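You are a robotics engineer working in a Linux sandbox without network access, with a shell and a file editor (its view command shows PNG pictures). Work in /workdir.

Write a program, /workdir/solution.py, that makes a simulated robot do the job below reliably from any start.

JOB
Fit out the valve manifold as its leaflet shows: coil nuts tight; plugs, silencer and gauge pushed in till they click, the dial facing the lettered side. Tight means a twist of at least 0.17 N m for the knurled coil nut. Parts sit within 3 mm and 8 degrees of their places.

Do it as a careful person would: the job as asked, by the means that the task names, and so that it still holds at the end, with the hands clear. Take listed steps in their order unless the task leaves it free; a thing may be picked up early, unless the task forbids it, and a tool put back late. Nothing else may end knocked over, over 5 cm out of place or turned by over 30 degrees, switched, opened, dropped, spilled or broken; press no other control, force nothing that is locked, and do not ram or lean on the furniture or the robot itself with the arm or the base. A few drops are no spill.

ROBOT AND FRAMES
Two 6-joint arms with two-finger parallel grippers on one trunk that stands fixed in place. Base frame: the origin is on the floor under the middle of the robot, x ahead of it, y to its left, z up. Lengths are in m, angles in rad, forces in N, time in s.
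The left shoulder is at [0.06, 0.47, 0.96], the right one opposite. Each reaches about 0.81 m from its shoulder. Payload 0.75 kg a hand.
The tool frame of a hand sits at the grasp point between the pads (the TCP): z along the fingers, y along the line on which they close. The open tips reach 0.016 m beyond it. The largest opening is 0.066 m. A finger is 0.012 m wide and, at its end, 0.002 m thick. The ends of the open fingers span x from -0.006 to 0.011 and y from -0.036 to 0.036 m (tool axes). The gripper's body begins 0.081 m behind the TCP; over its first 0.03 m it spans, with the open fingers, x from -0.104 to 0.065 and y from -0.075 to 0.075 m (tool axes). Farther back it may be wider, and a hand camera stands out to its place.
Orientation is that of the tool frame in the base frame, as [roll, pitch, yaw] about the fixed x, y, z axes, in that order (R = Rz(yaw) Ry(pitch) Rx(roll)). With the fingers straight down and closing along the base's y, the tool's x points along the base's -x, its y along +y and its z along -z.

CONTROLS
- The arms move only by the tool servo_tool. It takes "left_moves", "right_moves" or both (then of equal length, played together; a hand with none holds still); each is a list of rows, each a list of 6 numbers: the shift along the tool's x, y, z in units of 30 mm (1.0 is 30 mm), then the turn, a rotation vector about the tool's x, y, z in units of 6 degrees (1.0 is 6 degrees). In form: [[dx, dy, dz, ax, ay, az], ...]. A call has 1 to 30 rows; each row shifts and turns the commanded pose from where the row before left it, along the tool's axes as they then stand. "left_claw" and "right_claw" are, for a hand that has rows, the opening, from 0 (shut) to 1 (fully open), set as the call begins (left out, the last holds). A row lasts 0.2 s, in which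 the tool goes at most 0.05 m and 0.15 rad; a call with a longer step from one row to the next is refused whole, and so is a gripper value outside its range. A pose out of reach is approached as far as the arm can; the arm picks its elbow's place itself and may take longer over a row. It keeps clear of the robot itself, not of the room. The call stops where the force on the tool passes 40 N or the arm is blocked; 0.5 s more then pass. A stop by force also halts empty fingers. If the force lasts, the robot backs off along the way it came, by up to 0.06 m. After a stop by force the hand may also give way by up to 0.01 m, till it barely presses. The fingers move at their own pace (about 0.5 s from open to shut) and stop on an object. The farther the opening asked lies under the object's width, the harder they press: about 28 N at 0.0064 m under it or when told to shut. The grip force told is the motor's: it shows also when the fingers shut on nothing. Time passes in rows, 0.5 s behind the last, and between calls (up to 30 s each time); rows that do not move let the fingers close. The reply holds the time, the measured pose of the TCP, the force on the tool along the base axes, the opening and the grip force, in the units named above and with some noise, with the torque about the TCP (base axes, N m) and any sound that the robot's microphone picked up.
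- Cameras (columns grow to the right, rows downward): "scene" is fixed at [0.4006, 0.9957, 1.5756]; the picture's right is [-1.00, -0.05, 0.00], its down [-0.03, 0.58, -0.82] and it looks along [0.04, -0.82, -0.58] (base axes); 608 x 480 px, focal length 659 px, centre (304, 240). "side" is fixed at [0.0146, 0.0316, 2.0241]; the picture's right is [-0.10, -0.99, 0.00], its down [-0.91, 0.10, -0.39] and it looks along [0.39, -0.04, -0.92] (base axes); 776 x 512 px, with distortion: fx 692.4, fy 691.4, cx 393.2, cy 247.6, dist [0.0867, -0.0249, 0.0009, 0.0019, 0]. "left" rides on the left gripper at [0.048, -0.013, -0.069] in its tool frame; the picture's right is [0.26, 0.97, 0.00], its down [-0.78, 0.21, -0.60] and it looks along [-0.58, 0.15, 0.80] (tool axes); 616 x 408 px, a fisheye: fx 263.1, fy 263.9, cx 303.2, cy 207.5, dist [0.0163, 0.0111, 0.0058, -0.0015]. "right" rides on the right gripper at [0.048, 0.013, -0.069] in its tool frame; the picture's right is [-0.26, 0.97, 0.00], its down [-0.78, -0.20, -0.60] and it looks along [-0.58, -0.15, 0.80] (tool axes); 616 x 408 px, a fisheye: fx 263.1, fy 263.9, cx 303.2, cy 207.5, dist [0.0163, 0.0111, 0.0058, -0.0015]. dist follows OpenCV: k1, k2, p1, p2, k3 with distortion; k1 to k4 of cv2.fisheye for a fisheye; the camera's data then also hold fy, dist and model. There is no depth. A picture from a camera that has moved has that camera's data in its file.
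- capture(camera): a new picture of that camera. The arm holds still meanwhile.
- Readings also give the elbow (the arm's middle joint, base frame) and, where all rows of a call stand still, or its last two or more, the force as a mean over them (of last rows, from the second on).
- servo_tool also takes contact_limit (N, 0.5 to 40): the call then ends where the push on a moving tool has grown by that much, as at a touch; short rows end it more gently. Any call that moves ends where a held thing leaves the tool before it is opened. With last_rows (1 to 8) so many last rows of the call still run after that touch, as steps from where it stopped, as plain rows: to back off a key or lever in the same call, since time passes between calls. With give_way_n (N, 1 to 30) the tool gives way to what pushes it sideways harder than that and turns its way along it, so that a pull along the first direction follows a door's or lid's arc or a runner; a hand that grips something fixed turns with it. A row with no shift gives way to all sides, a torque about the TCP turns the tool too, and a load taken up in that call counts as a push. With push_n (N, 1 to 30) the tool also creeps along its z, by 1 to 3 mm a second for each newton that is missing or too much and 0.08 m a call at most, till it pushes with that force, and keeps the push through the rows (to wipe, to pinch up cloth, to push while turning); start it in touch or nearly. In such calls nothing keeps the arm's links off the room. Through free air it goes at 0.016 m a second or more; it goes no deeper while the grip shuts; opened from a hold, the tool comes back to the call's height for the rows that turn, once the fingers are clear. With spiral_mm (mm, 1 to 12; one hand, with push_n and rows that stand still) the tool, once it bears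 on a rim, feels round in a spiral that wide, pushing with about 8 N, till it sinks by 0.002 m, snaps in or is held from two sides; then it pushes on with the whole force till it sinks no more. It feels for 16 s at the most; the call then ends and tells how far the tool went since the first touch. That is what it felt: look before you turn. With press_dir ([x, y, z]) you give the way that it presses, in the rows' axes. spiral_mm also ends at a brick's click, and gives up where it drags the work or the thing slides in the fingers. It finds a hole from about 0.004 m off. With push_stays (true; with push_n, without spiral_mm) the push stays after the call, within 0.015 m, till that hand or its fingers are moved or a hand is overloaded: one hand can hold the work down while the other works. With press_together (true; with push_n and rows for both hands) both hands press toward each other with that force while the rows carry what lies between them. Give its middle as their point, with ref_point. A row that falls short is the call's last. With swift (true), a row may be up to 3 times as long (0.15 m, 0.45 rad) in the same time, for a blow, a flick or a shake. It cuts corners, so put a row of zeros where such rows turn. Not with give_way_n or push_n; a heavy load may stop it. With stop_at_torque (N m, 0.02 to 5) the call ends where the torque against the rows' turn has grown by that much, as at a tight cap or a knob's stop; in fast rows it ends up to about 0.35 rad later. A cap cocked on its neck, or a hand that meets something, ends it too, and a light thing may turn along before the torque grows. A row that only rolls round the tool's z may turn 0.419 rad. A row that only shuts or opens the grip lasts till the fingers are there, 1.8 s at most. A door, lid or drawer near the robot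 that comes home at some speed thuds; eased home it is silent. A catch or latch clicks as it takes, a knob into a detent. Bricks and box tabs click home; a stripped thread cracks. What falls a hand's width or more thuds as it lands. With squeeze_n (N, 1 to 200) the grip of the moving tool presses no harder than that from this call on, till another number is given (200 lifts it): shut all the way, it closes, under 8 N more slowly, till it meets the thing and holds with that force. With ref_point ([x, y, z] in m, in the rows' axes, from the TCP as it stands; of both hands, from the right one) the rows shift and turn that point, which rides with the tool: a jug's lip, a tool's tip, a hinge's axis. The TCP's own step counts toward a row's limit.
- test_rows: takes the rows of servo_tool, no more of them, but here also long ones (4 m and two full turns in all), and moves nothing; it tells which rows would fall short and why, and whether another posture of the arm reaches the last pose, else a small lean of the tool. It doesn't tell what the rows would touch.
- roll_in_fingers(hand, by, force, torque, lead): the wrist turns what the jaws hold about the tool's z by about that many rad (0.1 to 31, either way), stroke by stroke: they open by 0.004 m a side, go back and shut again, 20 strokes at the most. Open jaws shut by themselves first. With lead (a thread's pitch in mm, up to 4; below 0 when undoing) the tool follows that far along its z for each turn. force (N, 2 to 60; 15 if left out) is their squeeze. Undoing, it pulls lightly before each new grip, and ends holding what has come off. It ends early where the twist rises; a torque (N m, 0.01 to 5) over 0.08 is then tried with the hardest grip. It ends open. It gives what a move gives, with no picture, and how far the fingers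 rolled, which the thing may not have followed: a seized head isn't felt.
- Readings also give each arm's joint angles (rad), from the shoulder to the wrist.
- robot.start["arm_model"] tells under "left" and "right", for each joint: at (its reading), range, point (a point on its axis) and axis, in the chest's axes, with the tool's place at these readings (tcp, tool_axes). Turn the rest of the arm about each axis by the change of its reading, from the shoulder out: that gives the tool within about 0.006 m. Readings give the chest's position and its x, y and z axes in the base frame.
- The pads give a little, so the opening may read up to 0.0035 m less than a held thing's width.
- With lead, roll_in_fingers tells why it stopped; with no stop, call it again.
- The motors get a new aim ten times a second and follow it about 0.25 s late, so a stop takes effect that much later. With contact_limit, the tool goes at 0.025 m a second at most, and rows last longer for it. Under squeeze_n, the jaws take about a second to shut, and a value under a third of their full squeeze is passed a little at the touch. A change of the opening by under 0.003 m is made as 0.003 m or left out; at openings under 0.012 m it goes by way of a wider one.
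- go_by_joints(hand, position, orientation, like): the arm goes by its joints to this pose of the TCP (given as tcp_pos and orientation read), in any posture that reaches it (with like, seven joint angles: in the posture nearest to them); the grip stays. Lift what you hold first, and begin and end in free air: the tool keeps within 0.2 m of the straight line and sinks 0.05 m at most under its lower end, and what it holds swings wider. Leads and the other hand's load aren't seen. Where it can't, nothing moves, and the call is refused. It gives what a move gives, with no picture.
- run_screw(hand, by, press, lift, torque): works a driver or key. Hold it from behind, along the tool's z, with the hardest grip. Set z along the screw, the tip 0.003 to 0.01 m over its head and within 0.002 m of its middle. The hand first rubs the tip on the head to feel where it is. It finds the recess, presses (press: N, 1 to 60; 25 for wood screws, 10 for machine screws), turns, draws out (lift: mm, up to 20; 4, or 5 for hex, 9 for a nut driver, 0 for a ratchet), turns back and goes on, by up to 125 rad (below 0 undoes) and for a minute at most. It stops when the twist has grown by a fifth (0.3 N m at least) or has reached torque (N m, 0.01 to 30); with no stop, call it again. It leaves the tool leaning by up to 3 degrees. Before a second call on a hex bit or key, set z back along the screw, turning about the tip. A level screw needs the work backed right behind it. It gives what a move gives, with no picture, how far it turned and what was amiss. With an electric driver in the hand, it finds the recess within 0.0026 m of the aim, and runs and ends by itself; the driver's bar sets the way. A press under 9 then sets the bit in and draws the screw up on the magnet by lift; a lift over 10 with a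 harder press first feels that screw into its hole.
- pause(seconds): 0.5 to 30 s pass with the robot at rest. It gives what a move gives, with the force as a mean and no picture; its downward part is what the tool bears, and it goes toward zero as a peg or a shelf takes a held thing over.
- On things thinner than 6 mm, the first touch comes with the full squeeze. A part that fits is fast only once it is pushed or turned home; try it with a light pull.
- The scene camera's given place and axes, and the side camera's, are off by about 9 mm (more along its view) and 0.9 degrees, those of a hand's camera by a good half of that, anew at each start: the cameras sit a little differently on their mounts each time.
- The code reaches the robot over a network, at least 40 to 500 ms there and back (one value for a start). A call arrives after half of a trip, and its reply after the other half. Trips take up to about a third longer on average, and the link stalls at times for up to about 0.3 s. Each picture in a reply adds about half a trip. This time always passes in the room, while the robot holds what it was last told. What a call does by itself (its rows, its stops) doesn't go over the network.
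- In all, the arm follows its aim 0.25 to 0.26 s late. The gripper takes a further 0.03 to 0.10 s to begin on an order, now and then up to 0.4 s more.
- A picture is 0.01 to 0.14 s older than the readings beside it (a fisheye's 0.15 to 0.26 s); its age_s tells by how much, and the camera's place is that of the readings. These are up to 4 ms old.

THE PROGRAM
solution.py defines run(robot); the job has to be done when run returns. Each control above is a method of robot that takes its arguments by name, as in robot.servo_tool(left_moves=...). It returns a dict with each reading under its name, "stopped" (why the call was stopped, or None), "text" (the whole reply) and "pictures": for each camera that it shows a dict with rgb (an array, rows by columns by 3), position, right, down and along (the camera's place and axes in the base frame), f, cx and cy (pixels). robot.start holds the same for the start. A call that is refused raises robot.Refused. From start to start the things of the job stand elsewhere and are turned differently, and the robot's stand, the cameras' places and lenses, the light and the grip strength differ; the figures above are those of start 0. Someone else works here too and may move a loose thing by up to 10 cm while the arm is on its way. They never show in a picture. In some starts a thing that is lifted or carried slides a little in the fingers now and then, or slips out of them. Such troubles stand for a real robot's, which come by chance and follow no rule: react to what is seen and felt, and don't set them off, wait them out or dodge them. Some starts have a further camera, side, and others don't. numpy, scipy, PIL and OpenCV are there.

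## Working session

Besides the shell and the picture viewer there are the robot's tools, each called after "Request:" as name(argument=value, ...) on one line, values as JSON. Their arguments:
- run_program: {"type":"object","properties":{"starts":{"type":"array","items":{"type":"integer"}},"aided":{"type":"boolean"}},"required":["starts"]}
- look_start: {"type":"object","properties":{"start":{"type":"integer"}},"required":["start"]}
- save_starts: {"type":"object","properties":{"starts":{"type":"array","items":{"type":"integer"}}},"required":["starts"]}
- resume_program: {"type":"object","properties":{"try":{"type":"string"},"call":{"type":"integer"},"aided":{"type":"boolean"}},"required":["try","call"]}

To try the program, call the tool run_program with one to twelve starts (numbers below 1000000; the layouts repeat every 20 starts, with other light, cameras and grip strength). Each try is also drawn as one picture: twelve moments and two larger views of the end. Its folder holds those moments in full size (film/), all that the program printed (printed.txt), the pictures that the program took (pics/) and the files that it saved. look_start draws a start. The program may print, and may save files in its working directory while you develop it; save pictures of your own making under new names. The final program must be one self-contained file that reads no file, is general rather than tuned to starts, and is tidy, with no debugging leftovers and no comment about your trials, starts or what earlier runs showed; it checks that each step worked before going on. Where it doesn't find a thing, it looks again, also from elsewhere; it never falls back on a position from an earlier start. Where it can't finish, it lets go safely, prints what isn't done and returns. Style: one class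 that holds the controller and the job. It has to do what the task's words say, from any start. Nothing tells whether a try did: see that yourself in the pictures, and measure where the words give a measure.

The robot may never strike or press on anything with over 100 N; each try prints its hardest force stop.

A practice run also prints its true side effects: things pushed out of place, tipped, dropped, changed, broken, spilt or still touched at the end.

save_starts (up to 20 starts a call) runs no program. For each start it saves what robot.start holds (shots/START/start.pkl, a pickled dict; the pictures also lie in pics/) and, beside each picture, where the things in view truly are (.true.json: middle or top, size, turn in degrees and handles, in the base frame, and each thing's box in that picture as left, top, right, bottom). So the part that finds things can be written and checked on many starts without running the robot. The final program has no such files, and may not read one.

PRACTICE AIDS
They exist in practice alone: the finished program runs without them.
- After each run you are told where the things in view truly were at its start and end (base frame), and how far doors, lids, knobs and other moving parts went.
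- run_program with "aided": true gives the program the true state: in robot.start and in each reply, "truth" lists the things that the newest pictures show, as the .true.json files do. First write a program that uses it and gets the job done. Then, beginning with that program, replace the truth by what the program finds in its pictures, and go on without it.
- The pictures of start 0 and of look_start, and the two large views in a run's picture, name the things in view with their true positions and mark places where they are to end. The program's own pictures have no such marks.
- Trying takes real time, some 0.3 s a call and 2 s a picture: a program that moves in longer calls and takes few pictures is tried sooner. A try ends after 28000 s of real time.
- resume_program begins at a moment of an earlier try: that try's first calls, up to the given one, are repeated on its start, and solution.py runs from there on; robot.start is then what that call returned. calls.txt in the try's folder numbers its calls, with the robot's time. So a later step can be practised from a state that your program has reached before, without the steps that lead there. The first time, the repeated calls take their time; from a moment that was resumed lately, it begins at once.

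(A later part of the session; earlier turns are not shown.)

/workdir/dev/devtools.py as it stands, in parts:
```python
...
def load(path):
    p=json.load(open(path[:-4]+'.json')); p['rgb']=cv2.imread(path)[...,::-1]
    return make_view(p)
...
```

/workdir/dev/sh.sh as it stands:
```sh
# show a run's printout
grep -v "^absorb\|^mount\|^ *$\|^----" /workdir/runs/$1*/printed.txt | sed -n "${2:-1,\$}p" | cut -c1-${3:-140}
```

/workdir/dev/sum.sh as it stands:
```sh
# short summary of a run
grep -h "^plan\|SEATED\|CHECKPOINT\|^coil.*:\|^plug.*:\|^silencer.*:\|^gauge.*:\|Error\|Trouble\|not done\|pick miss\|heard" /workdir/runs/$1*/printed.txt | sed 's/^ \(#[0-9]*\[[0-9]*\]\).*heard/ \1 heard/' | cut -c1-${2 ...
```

```bash
cd /workdir/dev; sh sum.sh 029 110; grep "^fitting\|^putting\|Given\|Not done\|slide miss\|stopped" ../runs/029*/printed.txt | grep -v "torque grew" | cut -c1-170
```

```text
CHECKPOINT a call 20 clock 588
CHECKPOINT L call 55 clock 684
plan True 16.67 [-0.    0.    0.03  0.    2.79 -0.  ] [0.57 0.13 0.75]
   pick miss [ 6.54 -3.16  6.95  0.68  0.81 -0.68]
plan True 16.71 [-0.    0.    0.03  0.    2.79 -0.  ] [0.57 0.13 0.75]
   pick miss [ 0.89 -0.37  0.23  0.16  0.45 -0.12]
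SEATED coil 1 [-0.05 -0.01  0.43  0.25  0.24  0.09]
CHECKPOINT coil1 call 79 clock 736
plan True 3.97 [-0.    0.    0.03  0.    3.14  0.  ] [0.57 0.2  0.75]
   pick miss [1.65 0.4  2.3  0.04 0.62 0.06]
SEATED coil 2 [-0.03 -0.02  0.54  0.57  0.24 -0.02]
CHECKPOINT coil2 call 99 clock 778
plan True 5.16 [0.   0.   0.03 0.   3.14 0.  ] [0.57 0.26 0.75]
   pick miss [ 1.43  1.64  1.89 -0.4   0.13  0.33]
SEATED coil 3 [-0.24 -0.11  0.87  0.35 -0.15 -0.54]
CHECKPOINT coil3 call 117 clock 823
plan True 6.86 [ 0.   -0.    0.02  0.    3.14  0.  ] [0.49 0.13 0.74]
   pick miss [-0.45 -0.07 -0.68 -0.11  0.16 -0.05]
SEATED coil nut 1 [ 0.1  -0.13 -0.84  0.59  0.14  1.73]
CHECKPOINT coilnut1 call 170 clock 978
plan True 6.36 [0.   0.   0.02 0.   3.14 0.  ] [0.49 0.2  0.74]
plan True 4.4 [0.   0.   0.02 0.   3.14 0.  ] [0.49 0.26 0.75]
   pick miss [ 0.8  -0.6   0.01  0.08  0.1   0.04]
SEATED coil nut 2 [ 0.36 -0.06  0.16  0.26  0.41 -3.39]
CHECKPOINT coilnut2 call 236 clock 1169
plan True 4.52 [0.   0.   0.02 0.   3.14 0.  ] [0.56 0.22 0.75]
   pick miss [ 2.89 -0.67  2.11  0.18  0.43  0.23]
SEATED coil nut 3 [ 0.65 -0.11  0.75  0.79  0.36  4.25]
CHECKPOINT coilnut3 call 290 clock 1309
CHECKPOINT R call 348 clock 1465
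plan True 1.77 [ 0.   -0.    0.02  0.    3.14  0.  ] [ 0.52 -0.21  0.76]
   pick miss [ 0.43 -0.3   1.2  -0.06 -0.13  0.02]
SEATED plug in port A [-0.3   0.05  0.07 -0.75  0.59  0.34]
CHECKPOINT pluginportA call 368 clock 1598
plan True 1.9 [0.   0.   0.02 0.   3.14 0.  ] [ 0.52 -0.29  0.77]
   pick miss [ 0.   -1.61 -1.77  0.06 -0.21  0.46]
SEATED plug in port B [-0.19 -0.12  1.3  -0.54  0.19  1.28]
CHECKPOINT pluginportB call 386 clock 1685
plan True 0.59 [0.   0.   0.03 0.   3.14 0.  ] [ 0.59 -0.29  0.77]
   pick miss [ 1.62 -1.68  9.78 -0.04  0.35  0.27]
plan True 0.59 [0.   0.   0.03 0.   3.14 0.  ] [ 0.59 -0.29  0.77]
   pick miss [ 2.37 -0.1   5.1   0.05  0.59  0.08]
 #428[1066] heard: snap stops so far: 2, the hardest at 40 N
SEATED silencer in port R [-0.17  0.11  0.22 -0.32  1.37 -3.13]
CHECKPOINT silencerinportR call 431 clock 1802
plan True 5.94 [ 0.    0.    0.04 -3.14  0.   -0.  ] [ 0.59 -0.21  0.77]
   pick miss [ 0.66 -0.38  0.59 -0.25 -0.35 -0.06]
 #445[1108] heard: snap stops so far: 2, the hardest at 40 N
SEATED gauge in port P [ -0.24   0.12   0.65   0.06   0.77 179.89]
plan True 3.32 [0.   0.   0.04 0.   3.14 0.  ] [0.39 0.   0.8 ]
   pick miss [-0.72  0.26 -0.81 -0.23 -0.35 -0.11]
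SEATED gauge in port P [ -0.27   0.13   0.61  -0.24   0.9  179.97]
plan True 3.35 [ 0.   -0.    0.04  0.    3.14  0.  ] [0.39 0.   0.8 ]
   pick miss [-0.42 -0.73 -0.09  0.05 -0.09 -0.27]
SEATED gauge in port P [  -0.24    0.15    0.43    0.09   -1.04 -179.89]
plan True 3.37 [ 0.   -0.    0.04  0.    3.14  0.  ] [0.39 0.   0.8 ]
   pick miss [-0.29  1.1   1.34 -0.26 -0.32  0.24]
SEATED gauge in port P [ 0.2   0.12  0.07 -0.55 -0.34 -0.15]
plan True 2.2 [-0.   -0.    0.04  0.    3.14  0.  ] [0.39 0.   0.8 ]
   pick miss [-0.32 -1.63  3.94  0.38  0.15  0.  ]
SEATED gauge in port P [ 0.27  0.1  -0.65 -0.53  0.28  0.01]
CHECKPOINT gaugeinportP call 481 clock 1952
slide miss [ 147.47 -137.99    0.35    0.      0.      8.34]
slide miss [ 147.39 -138.17   -0.19    0.      0.      6.78]
slide miss [ -0.46  -2.78   0.25   0.     0.   -18.33]
fitting the coil 1: the fingers didn't get round the coil
fitting the coil nut 2: the coil nut isn't where it was
slide miss [-20.81 170.99   0.63   0.     0.   -25.29]
slide miss [-21.85 170.16   0.43   0.     0.   -28.84]
 #303[718] l servo 6  p [376.2 157.9 807.2] F [-1  2  1] w 14.8 g 34 Tz 0.07 stopped in row 6 (left hand): the force on the tool passed its limit at 40 N (the readings st
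 #303[718] r servo 6  p [373.1  20.4 807.7] F [-1 -1 -2] w 18.5 g 32 Tz 0.07 stopped in row 6 (left hand): the force on the tool passed its limit at 40 N (the readings st
slide miss [-19.85 154.19   0.31   0.     0.    -6.39]
slide miss [-20.83 153.35   0.5    0.     0.   -12.8 ]
 #323[753] l servo 6  p [392.7  34.6 806.7] F [ 9 -9 -1] w 14.4 g 33 Tz -0.11 stopped in row 6 (left hand): the force on the tool passed its limit at 40 N (the readings s
 #323[753] r servo 6  p [ 393.2 -107.4  811.8] F [-5 -8  4] w 18.5 g 32 Tz 0.11 stopped in row 6 (left hand): the force on the tool passed its limit at 40 N (the readings
slide miss [-1.02 36.05  0.29  0.    0.   26.22]
slide miss [-1.93 35.44  0.2   0.    0.   22.67]
slide miss [-0.78  3.07  0.05  0.    0.   30.95]
 #362[841] r servo 3 push_n=12.00 spiral_mm=3.00 p [394.7 -46.8 820.8] F [-3 -3  2] w 12.2 g 33 Tz 0.03 stopped in row 3 (right hand): it sank and bears again, or is held
 #380[918] r servo 3 push_n=12.00 spiral_mm=3.00 p [396.4 -88.4 823.8] F [-1 -2  4] w 12.9 g 33 Tz 0.04 stopped in row 3 (right hand): it sank and bears again, or is held
fitting the silencer in port R: the fingers didn't get round the silencer
 #408[1012] r servo 3 push_n=12.00 spiral_mm=3.00 p [ 397.5 -129.2  823.4] F [4 5 6] w 17.4 g 33 Tz -0.01 stopped in row 3 (right hand): it sank and bears again, or is he
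 #428[1066] r servo 3 push_n=12.00 spiral_mm=3.00 p [ 393.6 -132.6  816.4] F [-1 -1  5] w 17.4 g 33 Tz -0.01 stopped in row 3 (right hand): it sank and bears again, or is
 #445[1108] r servo 3 push_n=12.00 spiral_mm=3.00 p [394.8   0.6 836.6] F [0 0 0] w 38.9 g 33 Tz -0.04 stopped in row 3 (right hand): it sank and bears again, or is held 
fitting the gauge in port P: the gauge isn't where it was
fitting the gauge in port P: the gauge isn't where it was
fitting the gauge in port P: the gauge isn't where it was
 #476[1178] r servo 3 push_n=17.00 spiral_mm=2.00 p [395.5   2.3 826.4] F [-13 -19  -4] w 35.5 g 28 Tz 0.03 stopped in row 3 (right hand): it sank and bears again, or is 
 #477[1189] r servo 3 push_n=23.00 spiral_mm=2.00 p [400.8   4.3 805.2] F [-2 -3  2] w 30.7 g 32 Tz 0.02 stopped in row 3 (right hand): it sank and bears again, or is hel
slide miss [-127.08  -34.72    0.56    0.      0.     21.94]
putting the manifold back: the left hand can't get to the manifold
slide miss [-127.53  -33.75   -0.81    0.      0.     29.32]
slide miss [-127.75  -33.33   -1.12    0.      0.     31.48]
 #498[1222] r servo 2 claw=0.36 p [397.4  -5.  873. ] F [ -9 -13  -2] w 32.9 g 0 Tz 0.03 stopped in row 1 (right hand): the force on the tool passed its limit at 40 N (th
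slide miss [-127.72  -33.15   -1.05    0.      0.     31.88]
 #507[1244] l servo 6  p [450.5  46.8 788.5] F [ 2 -4  0] w 23.7 g 1 Tz 0.06 stopped in row 6 (right hand): the held thing left the tool; the commanded pose is now the st
 #507[1244] r servo 6  p [ 445.4 -137.5  773.9] F [-2 -2  1] w 31.8 g 8 Tz 0.04 stopped in row 6 (right hand): the held thing left the tool; the commanded pose is now the
 #512[1253] r servo 25  p [ 441.5 -140.   778.7] F [ 0 -1  0] w 23.7 g 1 Tz 0.09 stopped in row 3 (right hand): the held thing left the tool; the commanded pose is now th
putting the manifold back: the right arm was stopped: stopped in row 3 (right hand): the held thing left the tool; the commanded pose is now the measured one
slide miss [-54.42 -12.42  -1.05   0.     0.    31.88]
slide miss [-57.73 -23.55  -0.82   0.     0.   -39.79]
slide miss [-58.18 -23.22  -0.67   0.     0.   -44.95]
 #526[1283] l servo 6  p [455.5  53.4 779.1] F [ 6 -6 -2] w 23.7 g 0 Tz 0.05 stopped in row 5 (right hand): the force on the tool passed its limit at 40 N (the reading st
 #526[1283] r servo 6  p [ 445.9 -137.8  772.8] F [ 8  5 -2] w 14.4 g 1 Tz 0.00 stopped in row 5 (right hand): the force on the tool passed its limit at 40 N (the reading
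slide miss [-46.08 -20.74  -0.47   0.     0.   -72.54]
slide miss [-46.97 -20.02  -0.53   0.     0.   -71.91]
 #539[1303] l servo 6  p [476.3  58.  788.3] F [-3  2  0] w 23.7 g 0 Tz -0.06 stopped in row 6 (right hand): the force on the tool passed its limit at 40 N (the reading s
 #539[1303] r servo 6  p [ 459.4 -127.9  785.8] F [-1 -2  2] w 24.8 g 6 Tz -0.03 stopped in row 6 (right hand): the force on the tool passed its limit at 40 N (the readin
 #540[1305] l servo 3  p [476.3  58.4 788.3] F [-4  3  0] w 23.7 g 0 Tz 0.06 stopped in row 3 (right hand): the held thing left the tool; the commanded pose is now the st
 #540[1305] r servo 3  p [ 459.3 -128.5  785.5] F [3 1 1] w 24.4 g 1 Tz 0.02 stopped in row 3 (right hand): the held thing left the tool; the commanded pose is now the st
slide miss [-33.7  -16.72  -0.98   0.     0.   -93.9 ]
slide miss [-35.26 -15.61  -1.02   0.     0.   -96.76]
 #552[1324] l servo 6  p [480.4  56.2 782. ] F [ 3 -2 -1] w 23.7 g 0 Tz 0.04 stopped in row 6 (right hand): the force on the tool passed its limit at 40 N (the reading st
 #552[1324] r servo 6  p [ 462.1 -127.6  778.4] F [ 7  4 -2] w 22.2 g 0 Tz -0.02 stopped in row 6 (right hand): the force on the tool passed its limit at 40 N (the readin
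slide miss [ -27.9   -13.65   -0.69    0.      0.   -103.95]
slide miss [ -28.61  -13.09   -0.83    0.      0.   -103.43]
 #566[1345] l servo 6  p [496.4  69.3 787. ] F [-4  2  0] w 23.7 g 0 Tz 0.02 stopped in row 2 (right hand): the force on the tool passed its limit at 40 N (the reading st
 #566[1345] r servo 6  p [ 475.3 -120.8  783.6] F [0 0 2] w 24.4 g 6 Tz 0.02 stopped in row 2 (right hand): the force on the tool passed its limit at 40 N (the reading st
putting the manifold back: the manifold doesn't slide to its place
Given up: putting the manifold back doesn't succeed
```

View /workdir/runs/029_start31/film.png

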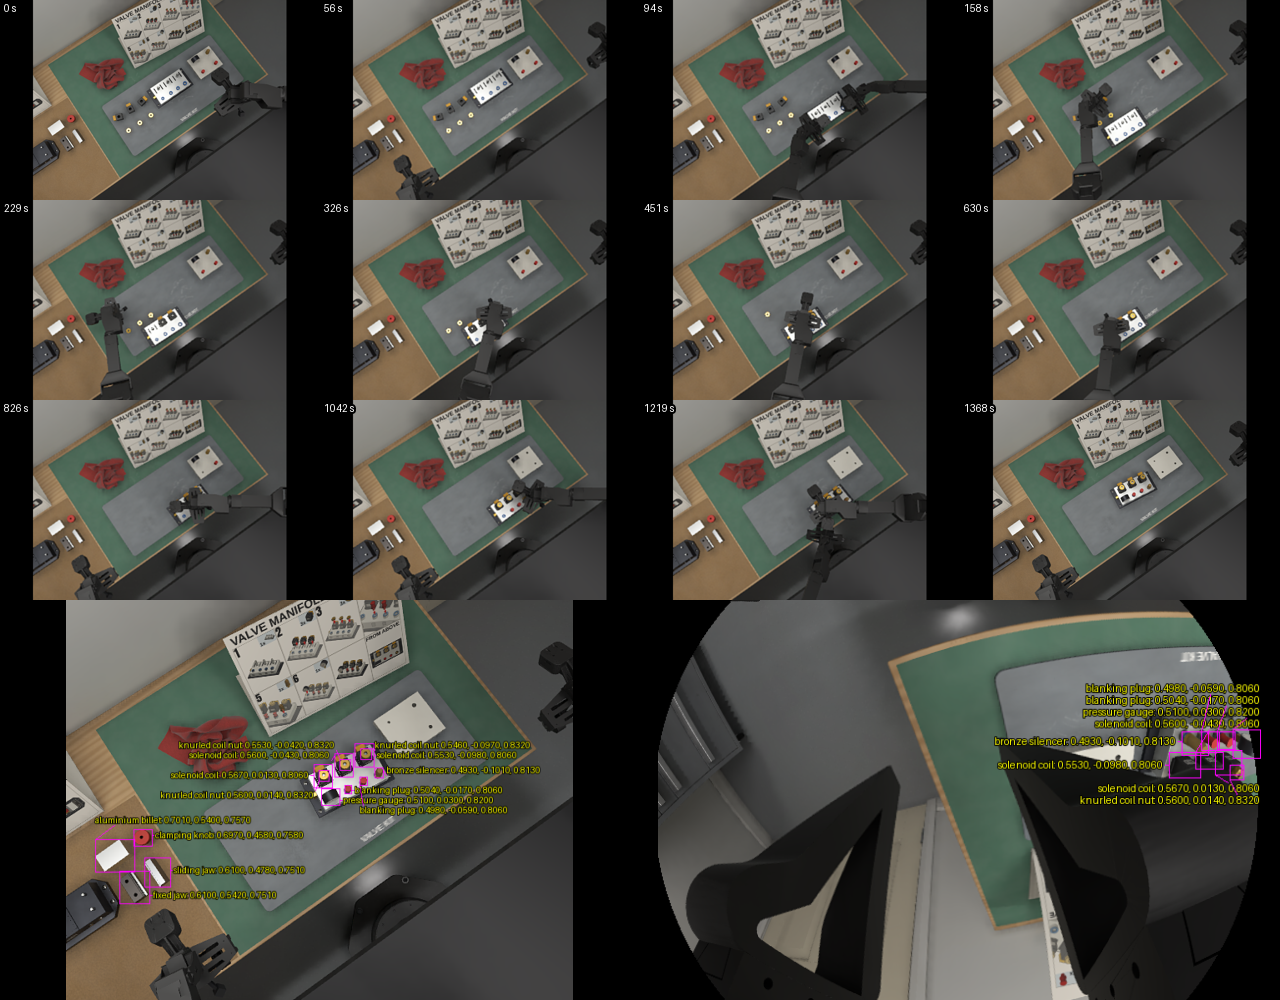

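```bash
cd /workdir/dev; sh sh.sh 029 '1,$' 400 | sed 's/ stops so far.*N$//' | awk '/CHECKPOINT coilnut3/{f=1} f{print} /CHECKPOINT R/{exit}' | cut -c1-140 | grep -v "^fit"
```

```text
CHECKPOINT coilnut3 call 290 clock 1309
 #291[688] l servo 2 claw=0.52 p [428.1 160.3 894.5] F [ 2  0 -6] w 34.0 g 0 Tz 0.00 
 #292[695] l servo 30  p [385.2 192.9 890.5] F [10 -6 -2] w 34.0 g 0 Tz -0.15 
 #293[697] l servo 9  p [375.3 198.7 843.4] F [2 0 4] w 34.0 g 0 Tz -0.17 
slide miss [-20.81 170.99   0.63   0.     0.   -25.29]
 #295[700] r servo 2 claw=0.52 p [ 361.1 -423.  1003.9] F [0 0 0] w 34.4 g 0 Tz 0.00 
 #296[705] r servo 22  p [374.6  12.2 837. ] F [0 1 3] w 34.4 g 0 Tz 0.22 
slide miss [-21.85 170.16   0.43   0.     0.   -28.84]
 #298[708] l servo 6  p [373.8 177.7 807.1] F [-8  5  6] w 34.0 g 0 Tz -0.15 
 #299[710] l servo 2 claw=0.00 p [374.2 176.5 807.3] F [-9  8 11] w 14.8 g 33 Tz 0.10 
 #300[712] r servo 6  p [372.2  37.4 807.5] F [ -8 -16   9] w 34.4 g 1 Tz 0.30 
 #301[713] r servo 2 claw=0.00 p [370.5  39.4 807.4] F [ -8 -13   9] w 18.5 g 33 Tz -0.10 
 #302[716] l servo 6  p [374.5 176.  807.1] F [-9 16 10] w 14.8 g 33 Tz 0.07 
 #302[716] r servo 6  p [370.5  38.9 807.5] F [ 6 18 -4] w 18.5 g 33 Tz 0.13 
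   miss [0. 0. 0.] pull [ 1.21 -9.42  0.  ] dz -0.0
   miss [0. 0. 0.] pull [ 1.21 -9.42 -0.  ] dz -0.1
 #303[718] l servo 6  p [376.2 157.9 807.2] F [-1  2  1] w 14.8 g 34 Tz 0.07 stopped in row 6 (left hand): the force on the tool passed its 
 #303[718] r servo 6  p [373.1  20.4 807.7] F [-1 -1 -2] w 18.5 g 32 Tz 0.07 stopped in row 6 (left hand): the force on the tool passed its 
 #304[719] l servo 3  p [376.1 157.9 807.2] F [ 0 -4 -4] w 14.8 g 33 Tz 0.28 
 #304[719] r servo 3  p [373.   20.4 807.7] F [-1  2 -6] w 18.5 g 33 Tz -0.17 
 #305[722] l servo 2 claw=0.52 p [376.  158.  807.3] F [-1  1  0] w 33.7 g 0 Tz 0.06 
 #306[723] l servo 2  p [376.3 180.7 841.4] F [ 8 -6 -6] w 33.7 g 0 Tz 0.12 
 #307[725] r servo 2 claw=0.52 p [373.   20.4 807.6] F [0 0 0] w 34.4 g 0 Tz -0.01 
 #308[726] r servo 2  p [373.1  -1.8 844.8] F [ 7 10 -5] w 34.4 g 0 Tz -0.23 
 #309[728] l servo 2 claw=0.52 p [375.5 182.2 841.8] F [ 7 -4 -6] w 33.7 g 0 Tz 0.11 
slide miss [-19.85 154.19   0.31   0.     0.    -6.39]
 #311[730] r servo 2 claw=0.52 p [372.4  -2.7 844.6] F [ 6  8 -5] w 34.4 g 0 Tz -0.21 
slide miss [-20.83 153.35   0.5    0.     0.   -12.8 ]
 #313[733] l servo 6  p [375.7 159.4 808.6] F [-6  5  5] w 33.7 g 0 Tz -0.18 
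 #314[735] l servo 2 claw=0.00 p [375.8 158.9 808.5] F [-7  6  8] w 14.8 g 33 Tz -0.07 
 #315[737] r servo 6  p [373.4  19.4 809.7] F [-6 -9  3] w 34.4 g 0 Tz 0.15 
 #316[738] r servo 2 claw=0.00 p [373.4  20.1 809.3] F [ 0 -4  7] w 18.5 g 33 Tz 0.38 
 #317[740] l servo 6  p [375.9 158.2 808.4] F [-8 14  8] w 14.8 g 33 Tz 0.01 
 #317[740] r servo 6  p [373.4  19.7 809.3] F [ 5 19 -9] w 18.5 g 33 Tz 0.03 
   miss [0. 0. 0.] pull [ 1.28 -9.41 -0.  ] dz -0.01
   miss [0. 0. 0.] pull [ 1.28 -9.41  0.  ] dz 0.01
 #318[743] l servo 6  p [376.8 137.6 807.6] F [-11  18   9] w 14.8 g 33 Tz -0.08 
 #318[743] r servo 6  p [376.1  -0.8 810.1] F [  8  23 -10] w 18.5 g 33 Tz 0.53 
   miss [ 1.92 -1.33  0.  ] pull [  2.23 -10.47  -0.5 ] dz 0.74
   miss [ 0.37 -1.47  0.  ] pull [  1.12 -10.17   0.24] dz -0.76
 #319[745] l servo 6  p [379.1 114.7 807. ] F [-13  19   6] w 14.8 g 33 Tz 0.07 
 #319[745] r servo 6  p [379.3 -23.2 810.6] F [10 23 -9] w 18.5 g 33 Tz 0.54 
   miss [ 2.53 -0.43  0.  ] pull [  3.22 -11.16  -0.91] dz 1.37
   miss [ 0.24 -0.97  0.  ] pull [  1.02 -10.67   0.4 ] dz -1.3
 #320[747] l servo 6  p [383.2  92.2 806.7] F [-10  16   3] w 14.8 g 33 Tz -0.07 
 #320[747] r servo 6  p [384.  -45.8 810.9] F [ 8 18 -8] w 18.5 g 33 Tz 0.19 
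   miss [1.25 0.17 0.  ] pull [  3.63 -11.3   -1.05] dz 1.61
   miss [-1.34 -0.35  0.  ] pull [  0.52 -11.11   0.63] dz -1.55
 #321[749] l servo 6  p [385.9  71.2 806.9] F [-16  22   9] w 14.8 g 33 Tz 0.18 
 #321[749] r servo 6  p [386.5 -67.1 811. ] F [ 11  22 -11] w 18.5 g 33 Tz 0.16 
   miss [ 1.38 -0.82  0.  ] pull [  4.26 -12.01  -1.38] dz 1.45
   miss [-0.71 -1.05  0.  ] pull [  0.1  -11.81   0.92] dz -1.71
 #322[751] l servo 6  p [389.7  49.8 806.8] F [-16  25   9] w 14.8 g 33 Tz 0.24 
 #322[751] r servo 6  p [390.8 -88.7 811.6] F [ 10  20 -10] w 18.5 g 33 Tz 0.19 
   miss [ 0.4  -1.32  0.  ] pull [  4.64 -12.81  -1.67] dz 1.58
   miss [-1.94 -1.44  0.  ] pull [ -0.83 -12.93   1.43] dz -2.31
 #323[753] l servo 6  p [392.7  34.6 806.7] F [ 9 -9 -1] w 14.4 g 33 Tz -0.11 stopped in row 6 (left hand): the force on the tool passed its
 #323[753] r servo 6  p [ 393.2 -107.4  811.8] F [-5 -8  4] w 18.5 g 32 Tz 0.11 stopped in row 6 (left hand): the force on the tool passed i
 #324[754] l servo 3  p [392.5  34.7 806.8] F [ 12 -12  -4] w 14.4 g 33 Tz -0.15 
 #324[754] r servo 3  p [ 393.1 -107.3  812. ] F [ 2 -3 -1] w 18.5 g 33 Tz 0.23 
 #325[757] l servo 2 claw=0.52 p [392.4  34.3 807.2] F [ 1 -1  0] w 33.7 g 0 Tz -0.03 
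 #326[758] l servo 2  p [392.2  62.6 842.3] F [ 8 -8 -4] w 33.7 g 0 Tz 0.00 
 #327[760] r servo 2 claw=0.52 p [ 392.1 -105.3  812.4] F [ 1 -1 -2] w 34.4 g 0 Tz 0.22 
 #328[761] r servo 2  p [ 391.8 -124.3  846. ] F [ 7  6 -5] w 34.4 g 0 Tz -0.21 
 #329[762] l servo 2 claw=0.52 p [390.9  63.7 842.2] F [ 8 -6 -5] w 33.7 g 0 Tz -0.08 
slide miss [-1.02 36.05  0.29  0.    0.   26.22]
 #331[766] r servo 2 claw=0.52 p [ 390.9 -125.2  846.1] F [ 5  5 -6] w 34.4 g 0 Tz -0.17 
slide miss [-1.93 35.44  0.2   0.    0.   22.67]
 #333[769] l servo 6  p [392.2  40.  812.3] F [-7  7  4] w 33.7 g 0 Tz -0.17 
 #334[770] l servo 2 claw=0.00 p [392.3  38.8 812.1] F [-9  9  4] w 14.8 g 34 Tz 0.13 
 #335[773] r servo 7  p [ 393.5 -100.7  808.1] F [-6 -6  4] w 34.4 g 0 Tz 0.22 
 #336[774] r servo 2 claw=0.00 p [ 394.  -100.2  807.8] F [-8 -7  6] w 18.5 g 33 Tz -0.07 
 #337[776] l servo 6  p [392.4  38.2 811.8] F [-2 13  7] w 14.8 g 33 Tz 0.00 
 #337[776] r servo 6  p [ 394.  -100.6  807.6] F [ 8 13 -5] w 18.5 g 33 Tz 0.27 
   miss [0. 0. 0.] pull [ 0.52 -9.49 -0.  ] dz 0.2
   miss [0. 0. 0.] pull [ 0.52 -9.49  0.  ] dz 0.2
 #338[778] l servo 6  p [392.   21.7 810.9] F [-14  24   7] w 14.4 g 33 Tz 0.25 
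 #338[778] r servo 6  p [ 394.2 -115.4  807.9] F [ 12  21 -10] w 18.5 g 33 Tz 0.28 
   miss [ 2.18 -0.85  0.  ] pull [  1.39 -10.38  -0.43] dz 1.06
   miss [-0.04 -2.58  0.  ] pull [  0.05 -10.83   0.45] dz -0.12
 #339[780] l servo 6  p [392.4   3.2 810.6] F [-14  24   6] w 14.8 g 33 Tz 0.28 
 #339[780] r servo 6  p [ 394.5 -133.6  807.8] F [12 20 -9] w 18.5 g 33 Tz 0.40 
   miss [3.47 0.19 0.  ] pull [  2.45 -10.96  -0.82] dz 1.42
   miss [-0.15 -1.74  0.  ] pull [ -0.3  -11.76   0.77] dz -0.01
 #340[782] l servo 6  p [392.7   2.2 810.7] F [-14  22   5] w 14.8 g 33 Tz 0.22 
 #340[782] r servo 6  p [ 394.4 -134.4  808.3] F [11 19 -9] w 18.5 g 33 Tz 0.40 
   miss [3.17 1.2  0.  ] pull [  3.21 -10.93  -0.99] dz 1.32
   miss [-0.04 -0.95  0.  ] pull [ -0.48 -12.25   0.93] dz -0.52
 #341[784] l servo 3  p [392.7   2.2 810.8] F [ 0  0 -1] w 14.8 g 33 Tz 0.15 
 #341[784] r servo 3  p [ 394.4 -134.4  808.4] F [-2  0 -4] w 18.5 g 34 Tz 0.03 
 #342[785] l servo 2 claw=0.52 p [393.3   2.1 811. ] F [ 2 -2 -2] w 33.7 g 0 Tz -0.17 
 #343[787] l servo 2  p [393.6  26.2 843.9] F [ 9 -9 -5] w 33.7 g 0 Tz 0.08 
 #344[788] r servo 2 claw=0.52 p [ 394.5 -134.3  808.6] F [ 2  0 -2] w 34.4 g 0 Tz 0.18 
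 #345[790] r servo 2  p [ 394.4 -156.6  841.2] F [ 7  5 -5] w 34.4 g 0 Tz -0.22 
 #346[791] l servo 2 claw=0.52 p [393.   28.  844.1] F [ 7 -8 -4] w 33.7 g 0 Tz 0.10 
slide miss [-0.78  3.07  0.05  0.    0.   30.95]
 #348[797] l servo 20  p [358.7 420.5 995.4] F [ 1  0 -6] w 33.7 g 0 Tz -0.01 
CHECKPOINT R call 348 clock 1465
```

```bash
cd /workdir/dev; sh sh.sh 029 '1,$' 400 | sed 's/ stops so far.*N$//' | awk '/CHECKPOINT R/{f=1} f{print} /CHECKPOINT silencer/{exit}' | cut -c1-130 | grep -v "^fit\|held change"
```

```text
CHECKPOINT R call 348 clock 1465
 #349[802] r servo 17 claw=1.00 p [ 469.7 -284.3  936.6] F [ 1  2 -4] w 65.9 g 0 Tz -0.01 
spot plug [ 521.28 -291.5   765.21] 0.53 0.91 0.94 99
spot plug [ 520.77 -210.62  764.74] 0.29 0.92 0.88 107
spot silencer [ 591.91 -290.98  765.18] 0.5 0.93 0.95 160
spot gauge [ 429.04 -185.77  766.84] 0.04 0.26 0.8 47
spot gauge [ 590.66 -210.36  765.13] 0.3 0.76 0.89 129
plan True 1.77 [ 0.   -0.    0.02  0.    3.14  0.  ] [ 0.52 -0.21  0.76]
 #351[814] r servo 10 claw=0.42 p [ 520.9 -212.5  818.2] F [2 1 4] w 28.1 g 0 Tz -0.01 
 #353[817] r servo 8  p [ 520.2 -210.8  788.9] F [3 2 4] w 28.1 g 0 Tz 0.07 
   pick miss [ 0.43 -0.3   1.2  -0.06 -0.13  0.02]
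 #355[820] r servo 4 claw=0.00 p [ 520.1 -211.1  786. ] F [6 2 8] w 14.4 g 33 Tz -0.07 
 #356[822] r servo 5  p [ 520.7 -210.2  828.6] F [ 1  0 -5] w 14.4 g 34 Tz 0.01 
 #357[826] r servo 14  p [393.1 -46.6 868.1] F [2 2 4] w 12.6 g 33 Tz -0.03 
   line [-1.18  1.1  47.33]
 #359[830] r servo 8  p [393.9 -47.7 839.3] F [2 3 4] w 12.6 g 33 Tz -0.06 
   at [-0.76 -0.57 18.85]
   line [-1.15 -1.27 18.45]
 #361[833] r servo 2  p [395.3 -46.6 837.5] F [-11 -13  -1] w 12.6 g 33 Tz -0.07 
   at [ 0.11 -0.39 16.85]
 #362[841] r servo 3 push_n=12.00 spiral_mm=3.00 p [394.7 -46.8 820.8] F [-3 -3  2] w 12.2 g 33 Tz 0.03 stopped in row 3 (right ha
 #363[859] r servo 3 push_n=24.00 spiral_mm=2.00 p [394.6 -47.  820.5] F [-7 -8  8] w 12.2 g 33 Tz 0.05  the right tool went since
   felt [ 0.05  0.05 -0.04]
 #364[876] r servo 3 push_n=30.00 spiral_mm=2.00 p [394.7 -47.1 820.4] F [ -8 -10   8] w 12.2 g 33 Tz 0.02  the right tool went si
   felt [ 0.06 -0.1  -0.16]
 #365[878] r servo 4  p [395.4 -45.9 820.9] F [-8 -9 -1] w 12.2 g 33 Tz 0.01 
   at [0.01 0.02 0.23]
 #366[880] r servo 2 claw=0.43 p [395.4 -45.9 821. ] F [-3 -3 -1] w 28.1 g 0 Tz 0.03 
 #367[882] r servo 5  p [394.4 -48.8 855. ] F [ 0  0 -6] w 28.1 g 0 Tz -0.02 
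SEATED plug in port A [-0.3   0.05  0.07 -0.75  0.59  0.34]
CHECKPOINT pluginportA call 368 clock 1598
plan True 1.9 [0.   0.   0.02 0.   3.14 0.  ] [ 0.52 -0.29  0.77]
 #369[892] r servo 17 claw=0.42 p [ 521.4 -292.7  820.7] F [2 1 5] w 28.1 g 0 Tz 0.10 
 #371[895] r servo 8  p [ 521.6 -291.5  791. ] F [4 0 4] w 28.1 g 0 Tz 0.02 
   pick miss [ 0.   -1.61 -1.77  0.06 -0.21  0.46]
 #373[898] r servo 4 claw=0.00 p [ 521.4 -291.4  790.5] F [3 1 7] w 12.9 g 33 Tz -0.01 
 #374[900] r servo 5  p [ 522.  -290.7  834.8] F [-1 -1 -6] w 12.9 g 33 Tz 0.04 
 #375[904] r servo 15  p [396.8 -87.5 874.9] F [ 0 -1  4] w 12.9 g 33 Tz 0.07 
   line [ 0.11  0.93 53.71]
 #377[907] r servo 9  p [397.9 -88.1 841.8] F [2 3 3] w 12.9 g 33 Tz 0.00 
   at [ 1.19  0.28 20.69]
   line [ 0.86 -0.48 19.8 ]
 #379[910] r servo 2  p [397.2 -87.2 840.1] F [-6 -9  0] w 12.9 g 32 Tz 0.05 
   at [-0.05  0.28 18.09]
 #380[918] r servo 3 push_n=12.00 spiral_mm=3.00 p [396.4 -88.4 823.8] F [-1 -2  4] w 12.9 g 33 Tz 0.04 stopped in row 3 (right ha
 #381[936] r servo 3 push_n=24.00 spiral_mm=2.00 p [396.2 -88.6 823. ] F [ 2  3 10] w 12.9 g 33 Tz 0.02  the right tool went since
   felt [-0.23  0.08  0.98]
 #382[953] r servo 3 push_n=30.00 spiral_mm=2.00 p [396.2 -88.6 822.7] F [-7 -4 12] w 12.9 g 33 Tz 0.02  the right tool went since
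   felt [-0.26  0.05  0.67]
 #383[954] r servo 4  p [397.3 -87.3 823.1] F [-5 -3  0] w 12.9 g 33 Tz -0.03 
   at [-0.02  0.12  1.13]
 #384[956] r servo 2 claw=0.44 p [397.2 -87.4 823.2] F [-1 -2 -1] w 28.9 g 0 Tz 0.04 
 #385[958] r servo 5  p [395.3 -93.  857. ] F [-1 -1 -6] w 28.9 g 0 Tz -0.07 
SEATED plug in port B [-0.19 -0.12  1.3  -0.54  0.19  1.28]
CHECKPOINT pluginportB call 386 clock 1685
plan True 0.59 [0.   0.   0.03 0.   3.14 0.  ] [ 0.59 -0.29  0.77]
 #387[965] r servo 18 claw=0.47 p [ 592.3 -293.6  834.1] F [4 1 4] w 31.8 g 0 Tz 0.03 
 #389[969] r servo 10  p [ 590.  -291.9  784.4] F [4 1 4] w 31.8 g 0 Tz 0.02 
   pick miss [ 1.62 -1.68  9.78 -0.04  0.35  0.27]
 #391[972] r servo 2 claw=0.72 p [ 590.3 -292.3  783.8] F [ 0 -1 -1] w 47.7 g 0 Tz -0.04 
 #392[974] r servo 5  p [ 587.2 -292.8  819.8] F [ 0  0 -6] w 47.7 g 0 Tz 0.01 
plan True 0.59 [0.   0.   0.03 0.   3.14 0.  ] [ 0.59 -0.29  0.77]
 #393[976] r servo 7 claw=0.47 p [ 589.2 -290.8  838.6] F [3 1 4] w 30.7 g 0 Tz 0.00 
 #395[981] r servo 11  p [ 589.3 -290.5  789.2] F [2 0 3] w 30.7 g 0 Tz -0.04 
   pick miss [ 2.37 -0.1   5.1   0.05  0.59  0.08]
 #397[984] r servo 4 claw=0.00 p [ 588.9 -290.8  787.2] F [-4  0  5] w 17.4 g 33 Tz -0.04 
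 #398[986] r servo 5  p [ 589.5 -290.9  827.3] F [ 8  3 -5] w 17.4 g 33 Tz -0.03 
 #399[990] r servo 16  p [ 393.6 -131.   871.2] F [2 1 4] w 17.4 g 33 Tz 0.03 
   line [-1.61  0.24 53.46]
 #401[994] r servo 9  p [ 392.9 -132.7  839.4] F [-2 -2  2] w 17.4 g 33 Tz -0.04 
   at [-2.69 -1.88 21.63]
   line [-2.82 -1.91 22.22]
 #403[997] r servo 3  p [ 395.  -132.3  834.5] F [-8 -8  2] w 17.4 g 33 Tz 0.04 
   at [-0.96 -1.38 17.34]
   line [-0.71 -1.24 17.17]
 #405[1000] r servo 2  p [ 396.4 -133.1  831.1] F [2 2 4] w 17.4 g 33 Tz 0.03 
   at [ 0.91 -2.05 13.8 ]
   line [ 0.18 -2.17 13.82]
 #407[1002] r servo 2  p [ 395.  -131.7  828.3] F [10  9 -3] w 17.4 g 33 Tz 0.00 
   at [-1.09 -0.83 11.04]
 #408[1012] r servo 3 push_n=12.00 spiral_mm=3.00 p [ 397.5 -129.2  823.4] F [4 5 6] w 17.4 g 33 Tz -0.01 stopped in row 3 (right 
 #409[1014] r servo 5  p [ 397.7 -129.3  870.5] F [-1 -1 -6] w 17.4 g 33 Tz -0.01 
 #410[1016] r servo 4  p [ 396.4 -130.8  872.5] F [1 2 3] w 17.4 g 33 Tz 0.02 
   line [ 0.51 -0.08 54.92]
 #412[1021] r servo 9  p [ 396.4 -130.9  840.9] F [1 1 3] w 17.4 g 33 Tz -0.03 
   at [ 0.33 -0.27 23.27]
   line [-0.75 -0.59 23.95]
 #414[1024] r servo 4  p [ 394.1 -132.2  835.1] F [ 8  9 -4] w 17.4 g 34 Tz -0.06 
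   at [-0.28  0.05 18.73]
 #415[1042] r servo 3 push_n=12.00 spiral_mm=3.00 p [ 399.4 -126.2  827.8] F [-4 -8  8] w 17.4 g 33 Tz 0.00  the right tool went s
 #416[1044] r servo 5  p [ 391.9 -129.6  844.7] F [-1  0 -6] w 17.4 g 33 Tz 0.06 
 #417[1046] r servo 5  p [ 391.3 -132.8  868. ] F [2 2 4] w 17.4 g 33 Tz 0.02 
   line [-3.65 -0.77 53.51]
 #419[1050] r servo 9  p [ 394.6 -133.1  836.7] F [-8 -6  2] w 17.4 g 33 Tz 0.03 
   at [-0.77 -1.22 22.1 ]
   line [ 0.46 -0.92 20.72]
 #421[1053] r servo 3  p [ 394.3 -134.1  834.3] F [ 9  9 -3] w 17.4 g 33 Tz -0.01 
   at [ 1.09 -1.15 18.68]
   line [ 0.91 -1.25 18.83]
 #423[1056] r servo 3  p [ 390.8 -131.8  829.1] F [1 2 3] w 17.4 g 33 Tz 0.00 
   at [-2.71  1.25 13.72]
   line [-2.96  0.7  13.71]
 #425[1059] r servo 2  p [ 391.2 -134.7  827.6] F [ 7  8 -4] w 17.4 g 33 Tz -0.05 
   at [-2.37 -2.19 12.31]
   line [-3.04 -1.65 13.  ]
 #427[1062] r servo 3  p [ 393.7 -133.4  828.1] F [-9 -9  0] w 17.4 g 33 Tz 0.02 
   at [-1.06 -0.63 13.31]
 #428[1066] r servo 3 push_n=12.00 spiral_mm=3.00 p [ 393.6 -132.6  816.4] F [-1 -1  5] w 17.4 g 33 Tz -0.01 stopped in row 3 (rig
 #429[1067] r servo 2 claw=0.51 p [ 393.7 -132.8  816.4] F [3 1 2] w 33.7 g 0 Tz -0.03 
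 #430[1069] r servo 5  p [ 394.8 -131.4  863.7] F [ 0  0 -7] w 33.7 g 0 Tz 0.03 
SEATED silencer in port R [-0.17  0.11  0.22 -0.32  1.37 -3.13]
CHECKPOINT silencerinportR call 431 clock 1802
```

```bash
cd /workdir/dev; grep -A12 "CHECKPOINT pluginportB" ../runs/029*/printed.txt | grep fit | cut -c1-130;  grep -A22 "CHECKPOINT pluginportB" ../runs/029*/printed.txt | tail -10| grep fit | cut -c1-130; python3 - <<'EOF'
import pickle,glob
L=pickle.load(open(glob.glob('/workdir/runs/029*')[0]+'/log.pkl','rb'))
for i in (362,363,364,380,381,382,408,415,428,445,476,477):
    n,kw,o=L[i]
    print(i,{k:(v if k!='press_dir' else [round(x,2) for x in v]) for k,v in kw.items() if 'moves' not in k}, o['stopped'], '|',[(k,o[k]) for k in o if not k.startswith(('left','right','chest','stopped','text','time','pictures','stops so'))])
EOF
grep -l "heard: snap" ../runs/*/printed.txt
```

```text
fit095 silencer sup 0.75 1.0 154 [ 592.21 -290.45  765.57] [-0.33 -0.09 15.11]
fit096 silencer sup 0.81 1.0 143 [ 591.05 -289.96  767.55] [-0.44  0.2  15.14]
fitting the silencer in port R: the fingers didn't get round the silencer
fit097 silencer sup 0.79 1.0 155 [ 592.02 -290.77  765.91] [-0.47  0.35 14.34]
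fit098 silencer sup 0.78 1.0 145 [ 591.35 -290.04  767.63] [-0.48  0.59 14.23]
fit099 held silencer sup 0.62 1.0 129 [ 395.93 -129.84  852.33] [ 0.3  -1.19 31.44]
fit100 manifold sup 0.91  393 [425.77 -63.67 746.11] [-0.38  0.03  1.51]
362 {'push_n': 12, 'spiral_mm': 3, 'press_dir': [-0.02, -0.0, 1.0]} stopped in row 3 (right hand): it sank and bears again, or is held from two sides; the commanded pose is now the measured one | [('the right tool went since the first touch', [-0.0021, -0.0012, -0.0101])]
363 {'push_n': 24, 'spiral_mm': 2, 'press_dir': [-0.01, 0.0, 1.0]} None | [('the right tool went since the first touch', [0.0, -0.0002, -0.0003])]
364 {'push_n': 30, 'spiral_mm': 2, 'press_dir': [0.03, 0.0, 1.0]} None | [('the right tool went since the first touch', [0.0001, -0.0001, -0.0001])]
380 {'push_n': 12, 'spiral_mm': 3, 'press_dir': [-0.01, 0.0, 1.0]} stopped in row 3 (right hand): it sank and bears again, or is held from two sides; the commanded pose is now the measured one | [('the right tool went since the first touch', [-0.0025, -0.0034, -0.01])]
381 {'push_n': 24, 'spiral_mm': 2, 'press_dir': [0.02, -0.0, 1.0]} None | [('the right tool went since the first touch', [-0.0002, -0.0002, -0.0005])]
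382 {'push_n': 30, 'spiral_mm': 2, 'press_dir': [0.05, -0.01, 1.0]} None | [('the right tool went since the first touch', [0.0, -0.0001, -0.0003])]
408 {'push_n': 12, 'spiral_mm': 3, 'press_dir': [-0.03, 0.01, 1.0]} stopped in row 3 (right hand): it sank and bears again, or is held from two sides; the commanded pose is now the measured one | [('the right tool went since the first touch', [0.0017, 0.0013, -0.0049])]
415 {'push_n': 12, 'spiral_mm': 3, 'press_dir': [0.17, -0.0, 0.99]} None | [('the right tool went since the first touch', [0.0009, 0.0013, -0.0011])]
428 {'push_n': 12, 'spiral_mm': 3, 'press_dir': [0.19, -0.02, 0.98]} stopped in row 3 (right hand): it sank and bears again, or is held from two sides; the commanded pose is now the measured one | [('the right tool went since the first touch', [-0.0005, 0.0003, -0.0096]), ('heard', 'snap')]
445 {'push_n': 12, 'spiral_mm': 3, 'press_dir': [0.03, 0.0, 1.0]} stopped in row 3 (right hand): it sank and bears again, or is held from two sides; the commanded pose is now the measured one | [('the right tool went since the first touch', [-0.0029, -0.0045, -0.0116]), ('heard', 'snap')]
476 {'push_n': 17, 'spiral_mm': 2, 'press_dir': [-0.01, 0.01, 1.0]} stopped in row 3 (right hand): it sank and bears again, or is held from two sides; the commanded pose is now the measured one | [('the right tool went since the first touch', [0.0013, 0.0006, -0.0056])]
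477 {'push_n': 23, 'spiral_mm': 2, 'press_dir': [0.01, -0.03, 1.0]} stopped in row 3 (right hand): it sank and bears again, or is held from two sides; the commanded pose is now the measured one | [('the right tool went since the first touch', [0.0054, 0.0019, -0.0211])]
../runs/024_start6/printed.txt
../runs/025_start6/printed.txt
../runs/029_start31/printed.txt
```

```bash
cd /workdir/dev; sh sh.sh 029 '1,$' 400 | sed 's/ stops so far.*N$//' | awk '/CHECKPOINT silencer/{f=1} f{print} /CHECKPOINT gauge/{exit}' | cut -c1-120 | grep -v "manifold sup"
```

```text
CHECKPOINT silencerinportR call 431 clock 1802
plan True 5.94 [ 0.    0.    0.04 -3.14  0.   -0.  ] [ 0.59 -0.21  0.77]
 #432[1078] r servo 29 claw=0.81 p [ 591.2 -208.7  856.6] F [17  9  1] w 53.6 g 0 Tz -0.03 
fit123 gauge sup 0.97 0.87 70 [ 590.88 -210.16  765.86] [ 0.06 -0.31  0.3 ]
 #434[1082] r servo 12  p [ 591.4 -209.7  805.9] F [4 1 4] w 53.6 g 0 Tz 0.02 
fit124 gauge sup 0.92 0.97 70 [ 591.03 -210.03  766.84] [ 0.06 -0.48  0.35]
   pick miss [ 0.66 -0.38  0.59 -0.25 -0.35 -0.06]
 #436[1085] r servo 4 claw=0.00 p [ 591.  -209.9  804.5] F [15  7  9] w 38.9 g 32 Tz 0.02 
 #437[1087] r servo 5  p [ 588.3 -211.   839.7] F [ 0 -1 -7] w 38.9 g 33 Tz -0.02 
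 #438[1091] r servo 15  p [394.1   2.4 887.8] F [-12 -19  -3] w 38.9 g 33 Tz 0.00 
fit125 held gauge sup 0.53 0.88 71 [394.33   2.55 849.6 ] [-0.29 -1.67  1.28]
   held change [ 0.54  0.31 -0.6  -0.25 -1.6  -0.03]
   line [ 0.36  0.33 51.16]
 #440[1094] r servo 9  p [394.9   1.5 858.3] F [3 5 3] w 38.9 g 33 Tz -0.03 
   at [ 0.24 -0.76 21.58]
fit127 held gauge sup 0.46 0.88 82 [394.23   1.56 819.78] [-0.73 -0.65  1.74]
   held change [ 0.04  0.13 -0.28 -0.1  -0.47  0.08]
   line [ 0.19 -0.86 20.82]
 #442[1097] r servo 2  p [394.4   0.7 850.7] F [12 19 -2] w 38.9 g 33 Tz -0.03 
   at [-0.75 -1.41 13.36]
fit129 held gauge sup 0.47 0.88 86 [393.77   0.94 812.18] [-0.43 -1.07  1.58]
   held change [ 0.47  0.03 -0.27 -0.23 -1.39 -0.05]
   line [-0.68 -1.19 13.68]
 #444[1099] r servo 2  p [395.5   2.  851.9] F [11 14 -2] w 38.9 g 33 Tz 0.01 
   at [ 0.62  0.37 14.89]
 #445[1108] r servo 3 push_n=12.00 spiral_mm=3.00 p [394.8   0.6 836.6] F [0 0 0] w 38.9 g 33 Tz -0.04 stopped in row 3 
 #446[1110] r servo 2 claw=0.83 p [394.7   0.5 836.7] F [-2 -3 -1] w 54.8 g 0 Tz 0.00 
 #447[1112] r servo 5  p [395.2   1.4 886.1] F [ 0  0 -5] w 54.8 g 0 Tz -0.01 
fit132 seated gauge sup 0.7 0.88 118 [393.91   2.38 798.88] [   0.37   -0.55 -178.45]
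SEATED gauge in port P [ -0.24   0.12   0.65   0.06   0.77 179.89]
plan True 3.32 [0.   0.   0.04 0.   3.14 0.  ] [0.39 0.   0.8 ]
 #449[1116] r servo 5 claw=0.81 p [394.1   0.7 883. ] F [-12 -18  -3] w 54.8 g 0 Tz 0.04 
fit133 gauge sup 0.68 0.82 118 [393.85   2.33 799.23] [   0.07   -0.77 -178.43]
 #451[1120] r servo 11  p [393.1   2.4 839.6] F [2 3 4] w 54.8 g 0 Tz -0.02 
fit134 gauge sup 0.37 0.53 118 [393.64   2.24 799.57] [   0.42   -0.76 -178.3 ]
   pick miss [-0.72  0.26 -0.81 -0.23 -0.35 -0.11]
fitting the gauge in port P: the gauge isn't where it was
 #453[1122] r servo 2 claw=1.00 p [392.9   2.4 839.2] F [-4 -5 -1] w 65.9 g 0 Tz 0.03 
 #454[1124] r servo 5  p [393.    2.4 883. ] F [ 0 -2 -5] w 65.9 g 0 Tz 0.02 
fit136 seated gauge sup 0.67 0.81 118 [394.05   2.36 799.04] [   0.36   -0.56 -178.45]
SEATED gauge in port P [ -0.27   0.13   0.61  -0.24   0.9  179.97]
plan True 3.35 [ 0.   -0.    0.04  0.    3.14  0.  ] [0.39 0.   0.8 ]
 #456[1128] r servo 4 claw=0.81 p [394.    1.7 884.9] F [10 13  0] w 53.6 g 0 Tz -0.01 
fit137 gauge sup 0.69 0.81 118 [393.68   1.96 799.31] [   0.14   -0.89 -178.38]
 #458[1131] r servo 11  p [393.2   3.1 839. ] F [3 3 5] w 53.6 g 0 Tz -0.01 
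fit138 gauge sup 0.38 0.53 118 [393.68   2.2  799.77] [   0.51   -0.88 -178.26]
   pick miss [-0.42 -0.73 -0.09  0.05 -0.09 -0.27]
fitting the gauge in port P: the gauge isn't where it was
 #460[1134] r servo 2 claw=1.00 p [392.8   2.9 838.4] F [-2 -3 -1] w 65.9 g 0 Tz -0.04 
 #461[1136] r servo 5  p [393.    2.8 882.8] F [ 0  0 -5] w 65.9 g 0 Tz -0.02 
fit140 seated gauge sup 0.67 0.81 118 [393.66   2.01 798.89] [   0.27   -0.72 -178.29]
SEATED gauge in port P [  -0.24    0.15    0.43    0.09   -1.04 -179.89]
plan True 3.37 [ 0.   -0.    0.04  0.    3.14  0.  ] [0.39 0.   0.8 ]
 #463[1140] r servo 4 claw=0.81 p [393.8   2.1 881.1] F [-3 -4  2] w 53.6 g 0 Tz -0.01 
fit141 gauge sup 0.64 0.82 118 [393.9    2.12 799.65] [   0.2    -1.03 -178.27]
 #465[1144] r servo 10  p [393.5   1.4 837.9] F [2 3 4] w 53.6 g 0 Tz 0.00 
fit142 gauge sup 0.33 0.52 118 [393.42   2.31 799.99] [   0.59   -1.02 -178.51]
   pick miss [-0.29  1.1   1.34 -0.26 -0.32  0.24]
fitting the gauge in port P: the gauge isn't where it was
 #467[1147] r servo 2 claw=1.00 p [393.6   1.2 837.4] F [-3 -5 -1] w 65.9 g 0 Tz 0.00 
 #468[1148] r servo 5  p [393.7   0.9 880.5] F [ 1  2 -6] w 65.9 g 0 Tz -0.04 
fit144 seated gauge sup 0.86 0.7 70 [394.05   2.05 797.69] [-0.49 -0.4   1.44]
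SEATED gauge in port P [ 0.2   0.12  0.07 -0.55 -0.34 -0.15]
plan True 2.2 [-0.   -0.    0.04  0.    3.14  0.  ] [0.39 0.   0.8 ]
 #470[1158] r servo 30 claw=0.81 p [394.7   3.2 889.9] F [12 16  1] w 53.6 g 0 Tz 0.03 
fit145 gauge sup 0.76 0.94 118 [395.84   1.72 799.43] [-0.54  0.07  1.78]
 #472[1162] r servo 12  p [395.4   1.  835.6] F [3 3 4] w 53.6 g 0 Tz -0.01 
fit146 gauge sup 0.8 0.96 118 [395.07   2.3  799.92] [-0.54 -0.08  1.79]
   pick miss [-0.32 -1.63  3.94  0.38  0.15  0.  ]
 #474[1165] r servo 4 claw=0.00 p [394.4   1.9 832.4] F [0 3 2] w 37.4 g 33 Tz -0.09 
 #475[1166] r servo 2  p [394.3   1.7 832.2] F [15 22 -4] w 37.4 g 33 Tz 0.09 
   at [-0.13 -0.02  0.89]
 #476[1178] r servo 3 push_n=17.00 spiral_mm=2.00 p [395.5   2.3 826.4] F [-13 -19  -4] w 35.5 g 28 Tz 0.03 stopped in r
   felt [ 1.61  1.73 -4.9 ]
 #477[1189] r servo 3 push_n=23.00 spiral_mm=2.00 p [400.8   4.3 805.2] F [-2 -3  2] w 30.7 g 32 Tz 0.02 stopped in row 
   felt [  7.6    4.55 -26.06]
 #478[1190] r servo 5  p [396.9   1.2 805.8] F [ -7 -14  -6] w 31.1 g 33 Tz 0.18 
   at [  2.69  -0.37 -25.58]
 #479[1192] r servo 2 claw=0.71 p [394.7   0.6 807. ] F [ -6 -10  -3] w 47.0 g 0 Tz 0.00 
 #480[1194] r servo 5  p [395.3   1.9 857.5] F [ 0  0 -5] w 47.0 g 0 Tz 0.01 
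fit148 seated gauge sup 0.84 0.98 118 [392.33   0.72 798.79] [-0.27  0.18  2.62]
SEATED gauge in port P [ 0.27  0.1  -0.65 -0.53  0.28  0.01]
CHECKPOINT gaugeinportP call 481 clock 1952
```

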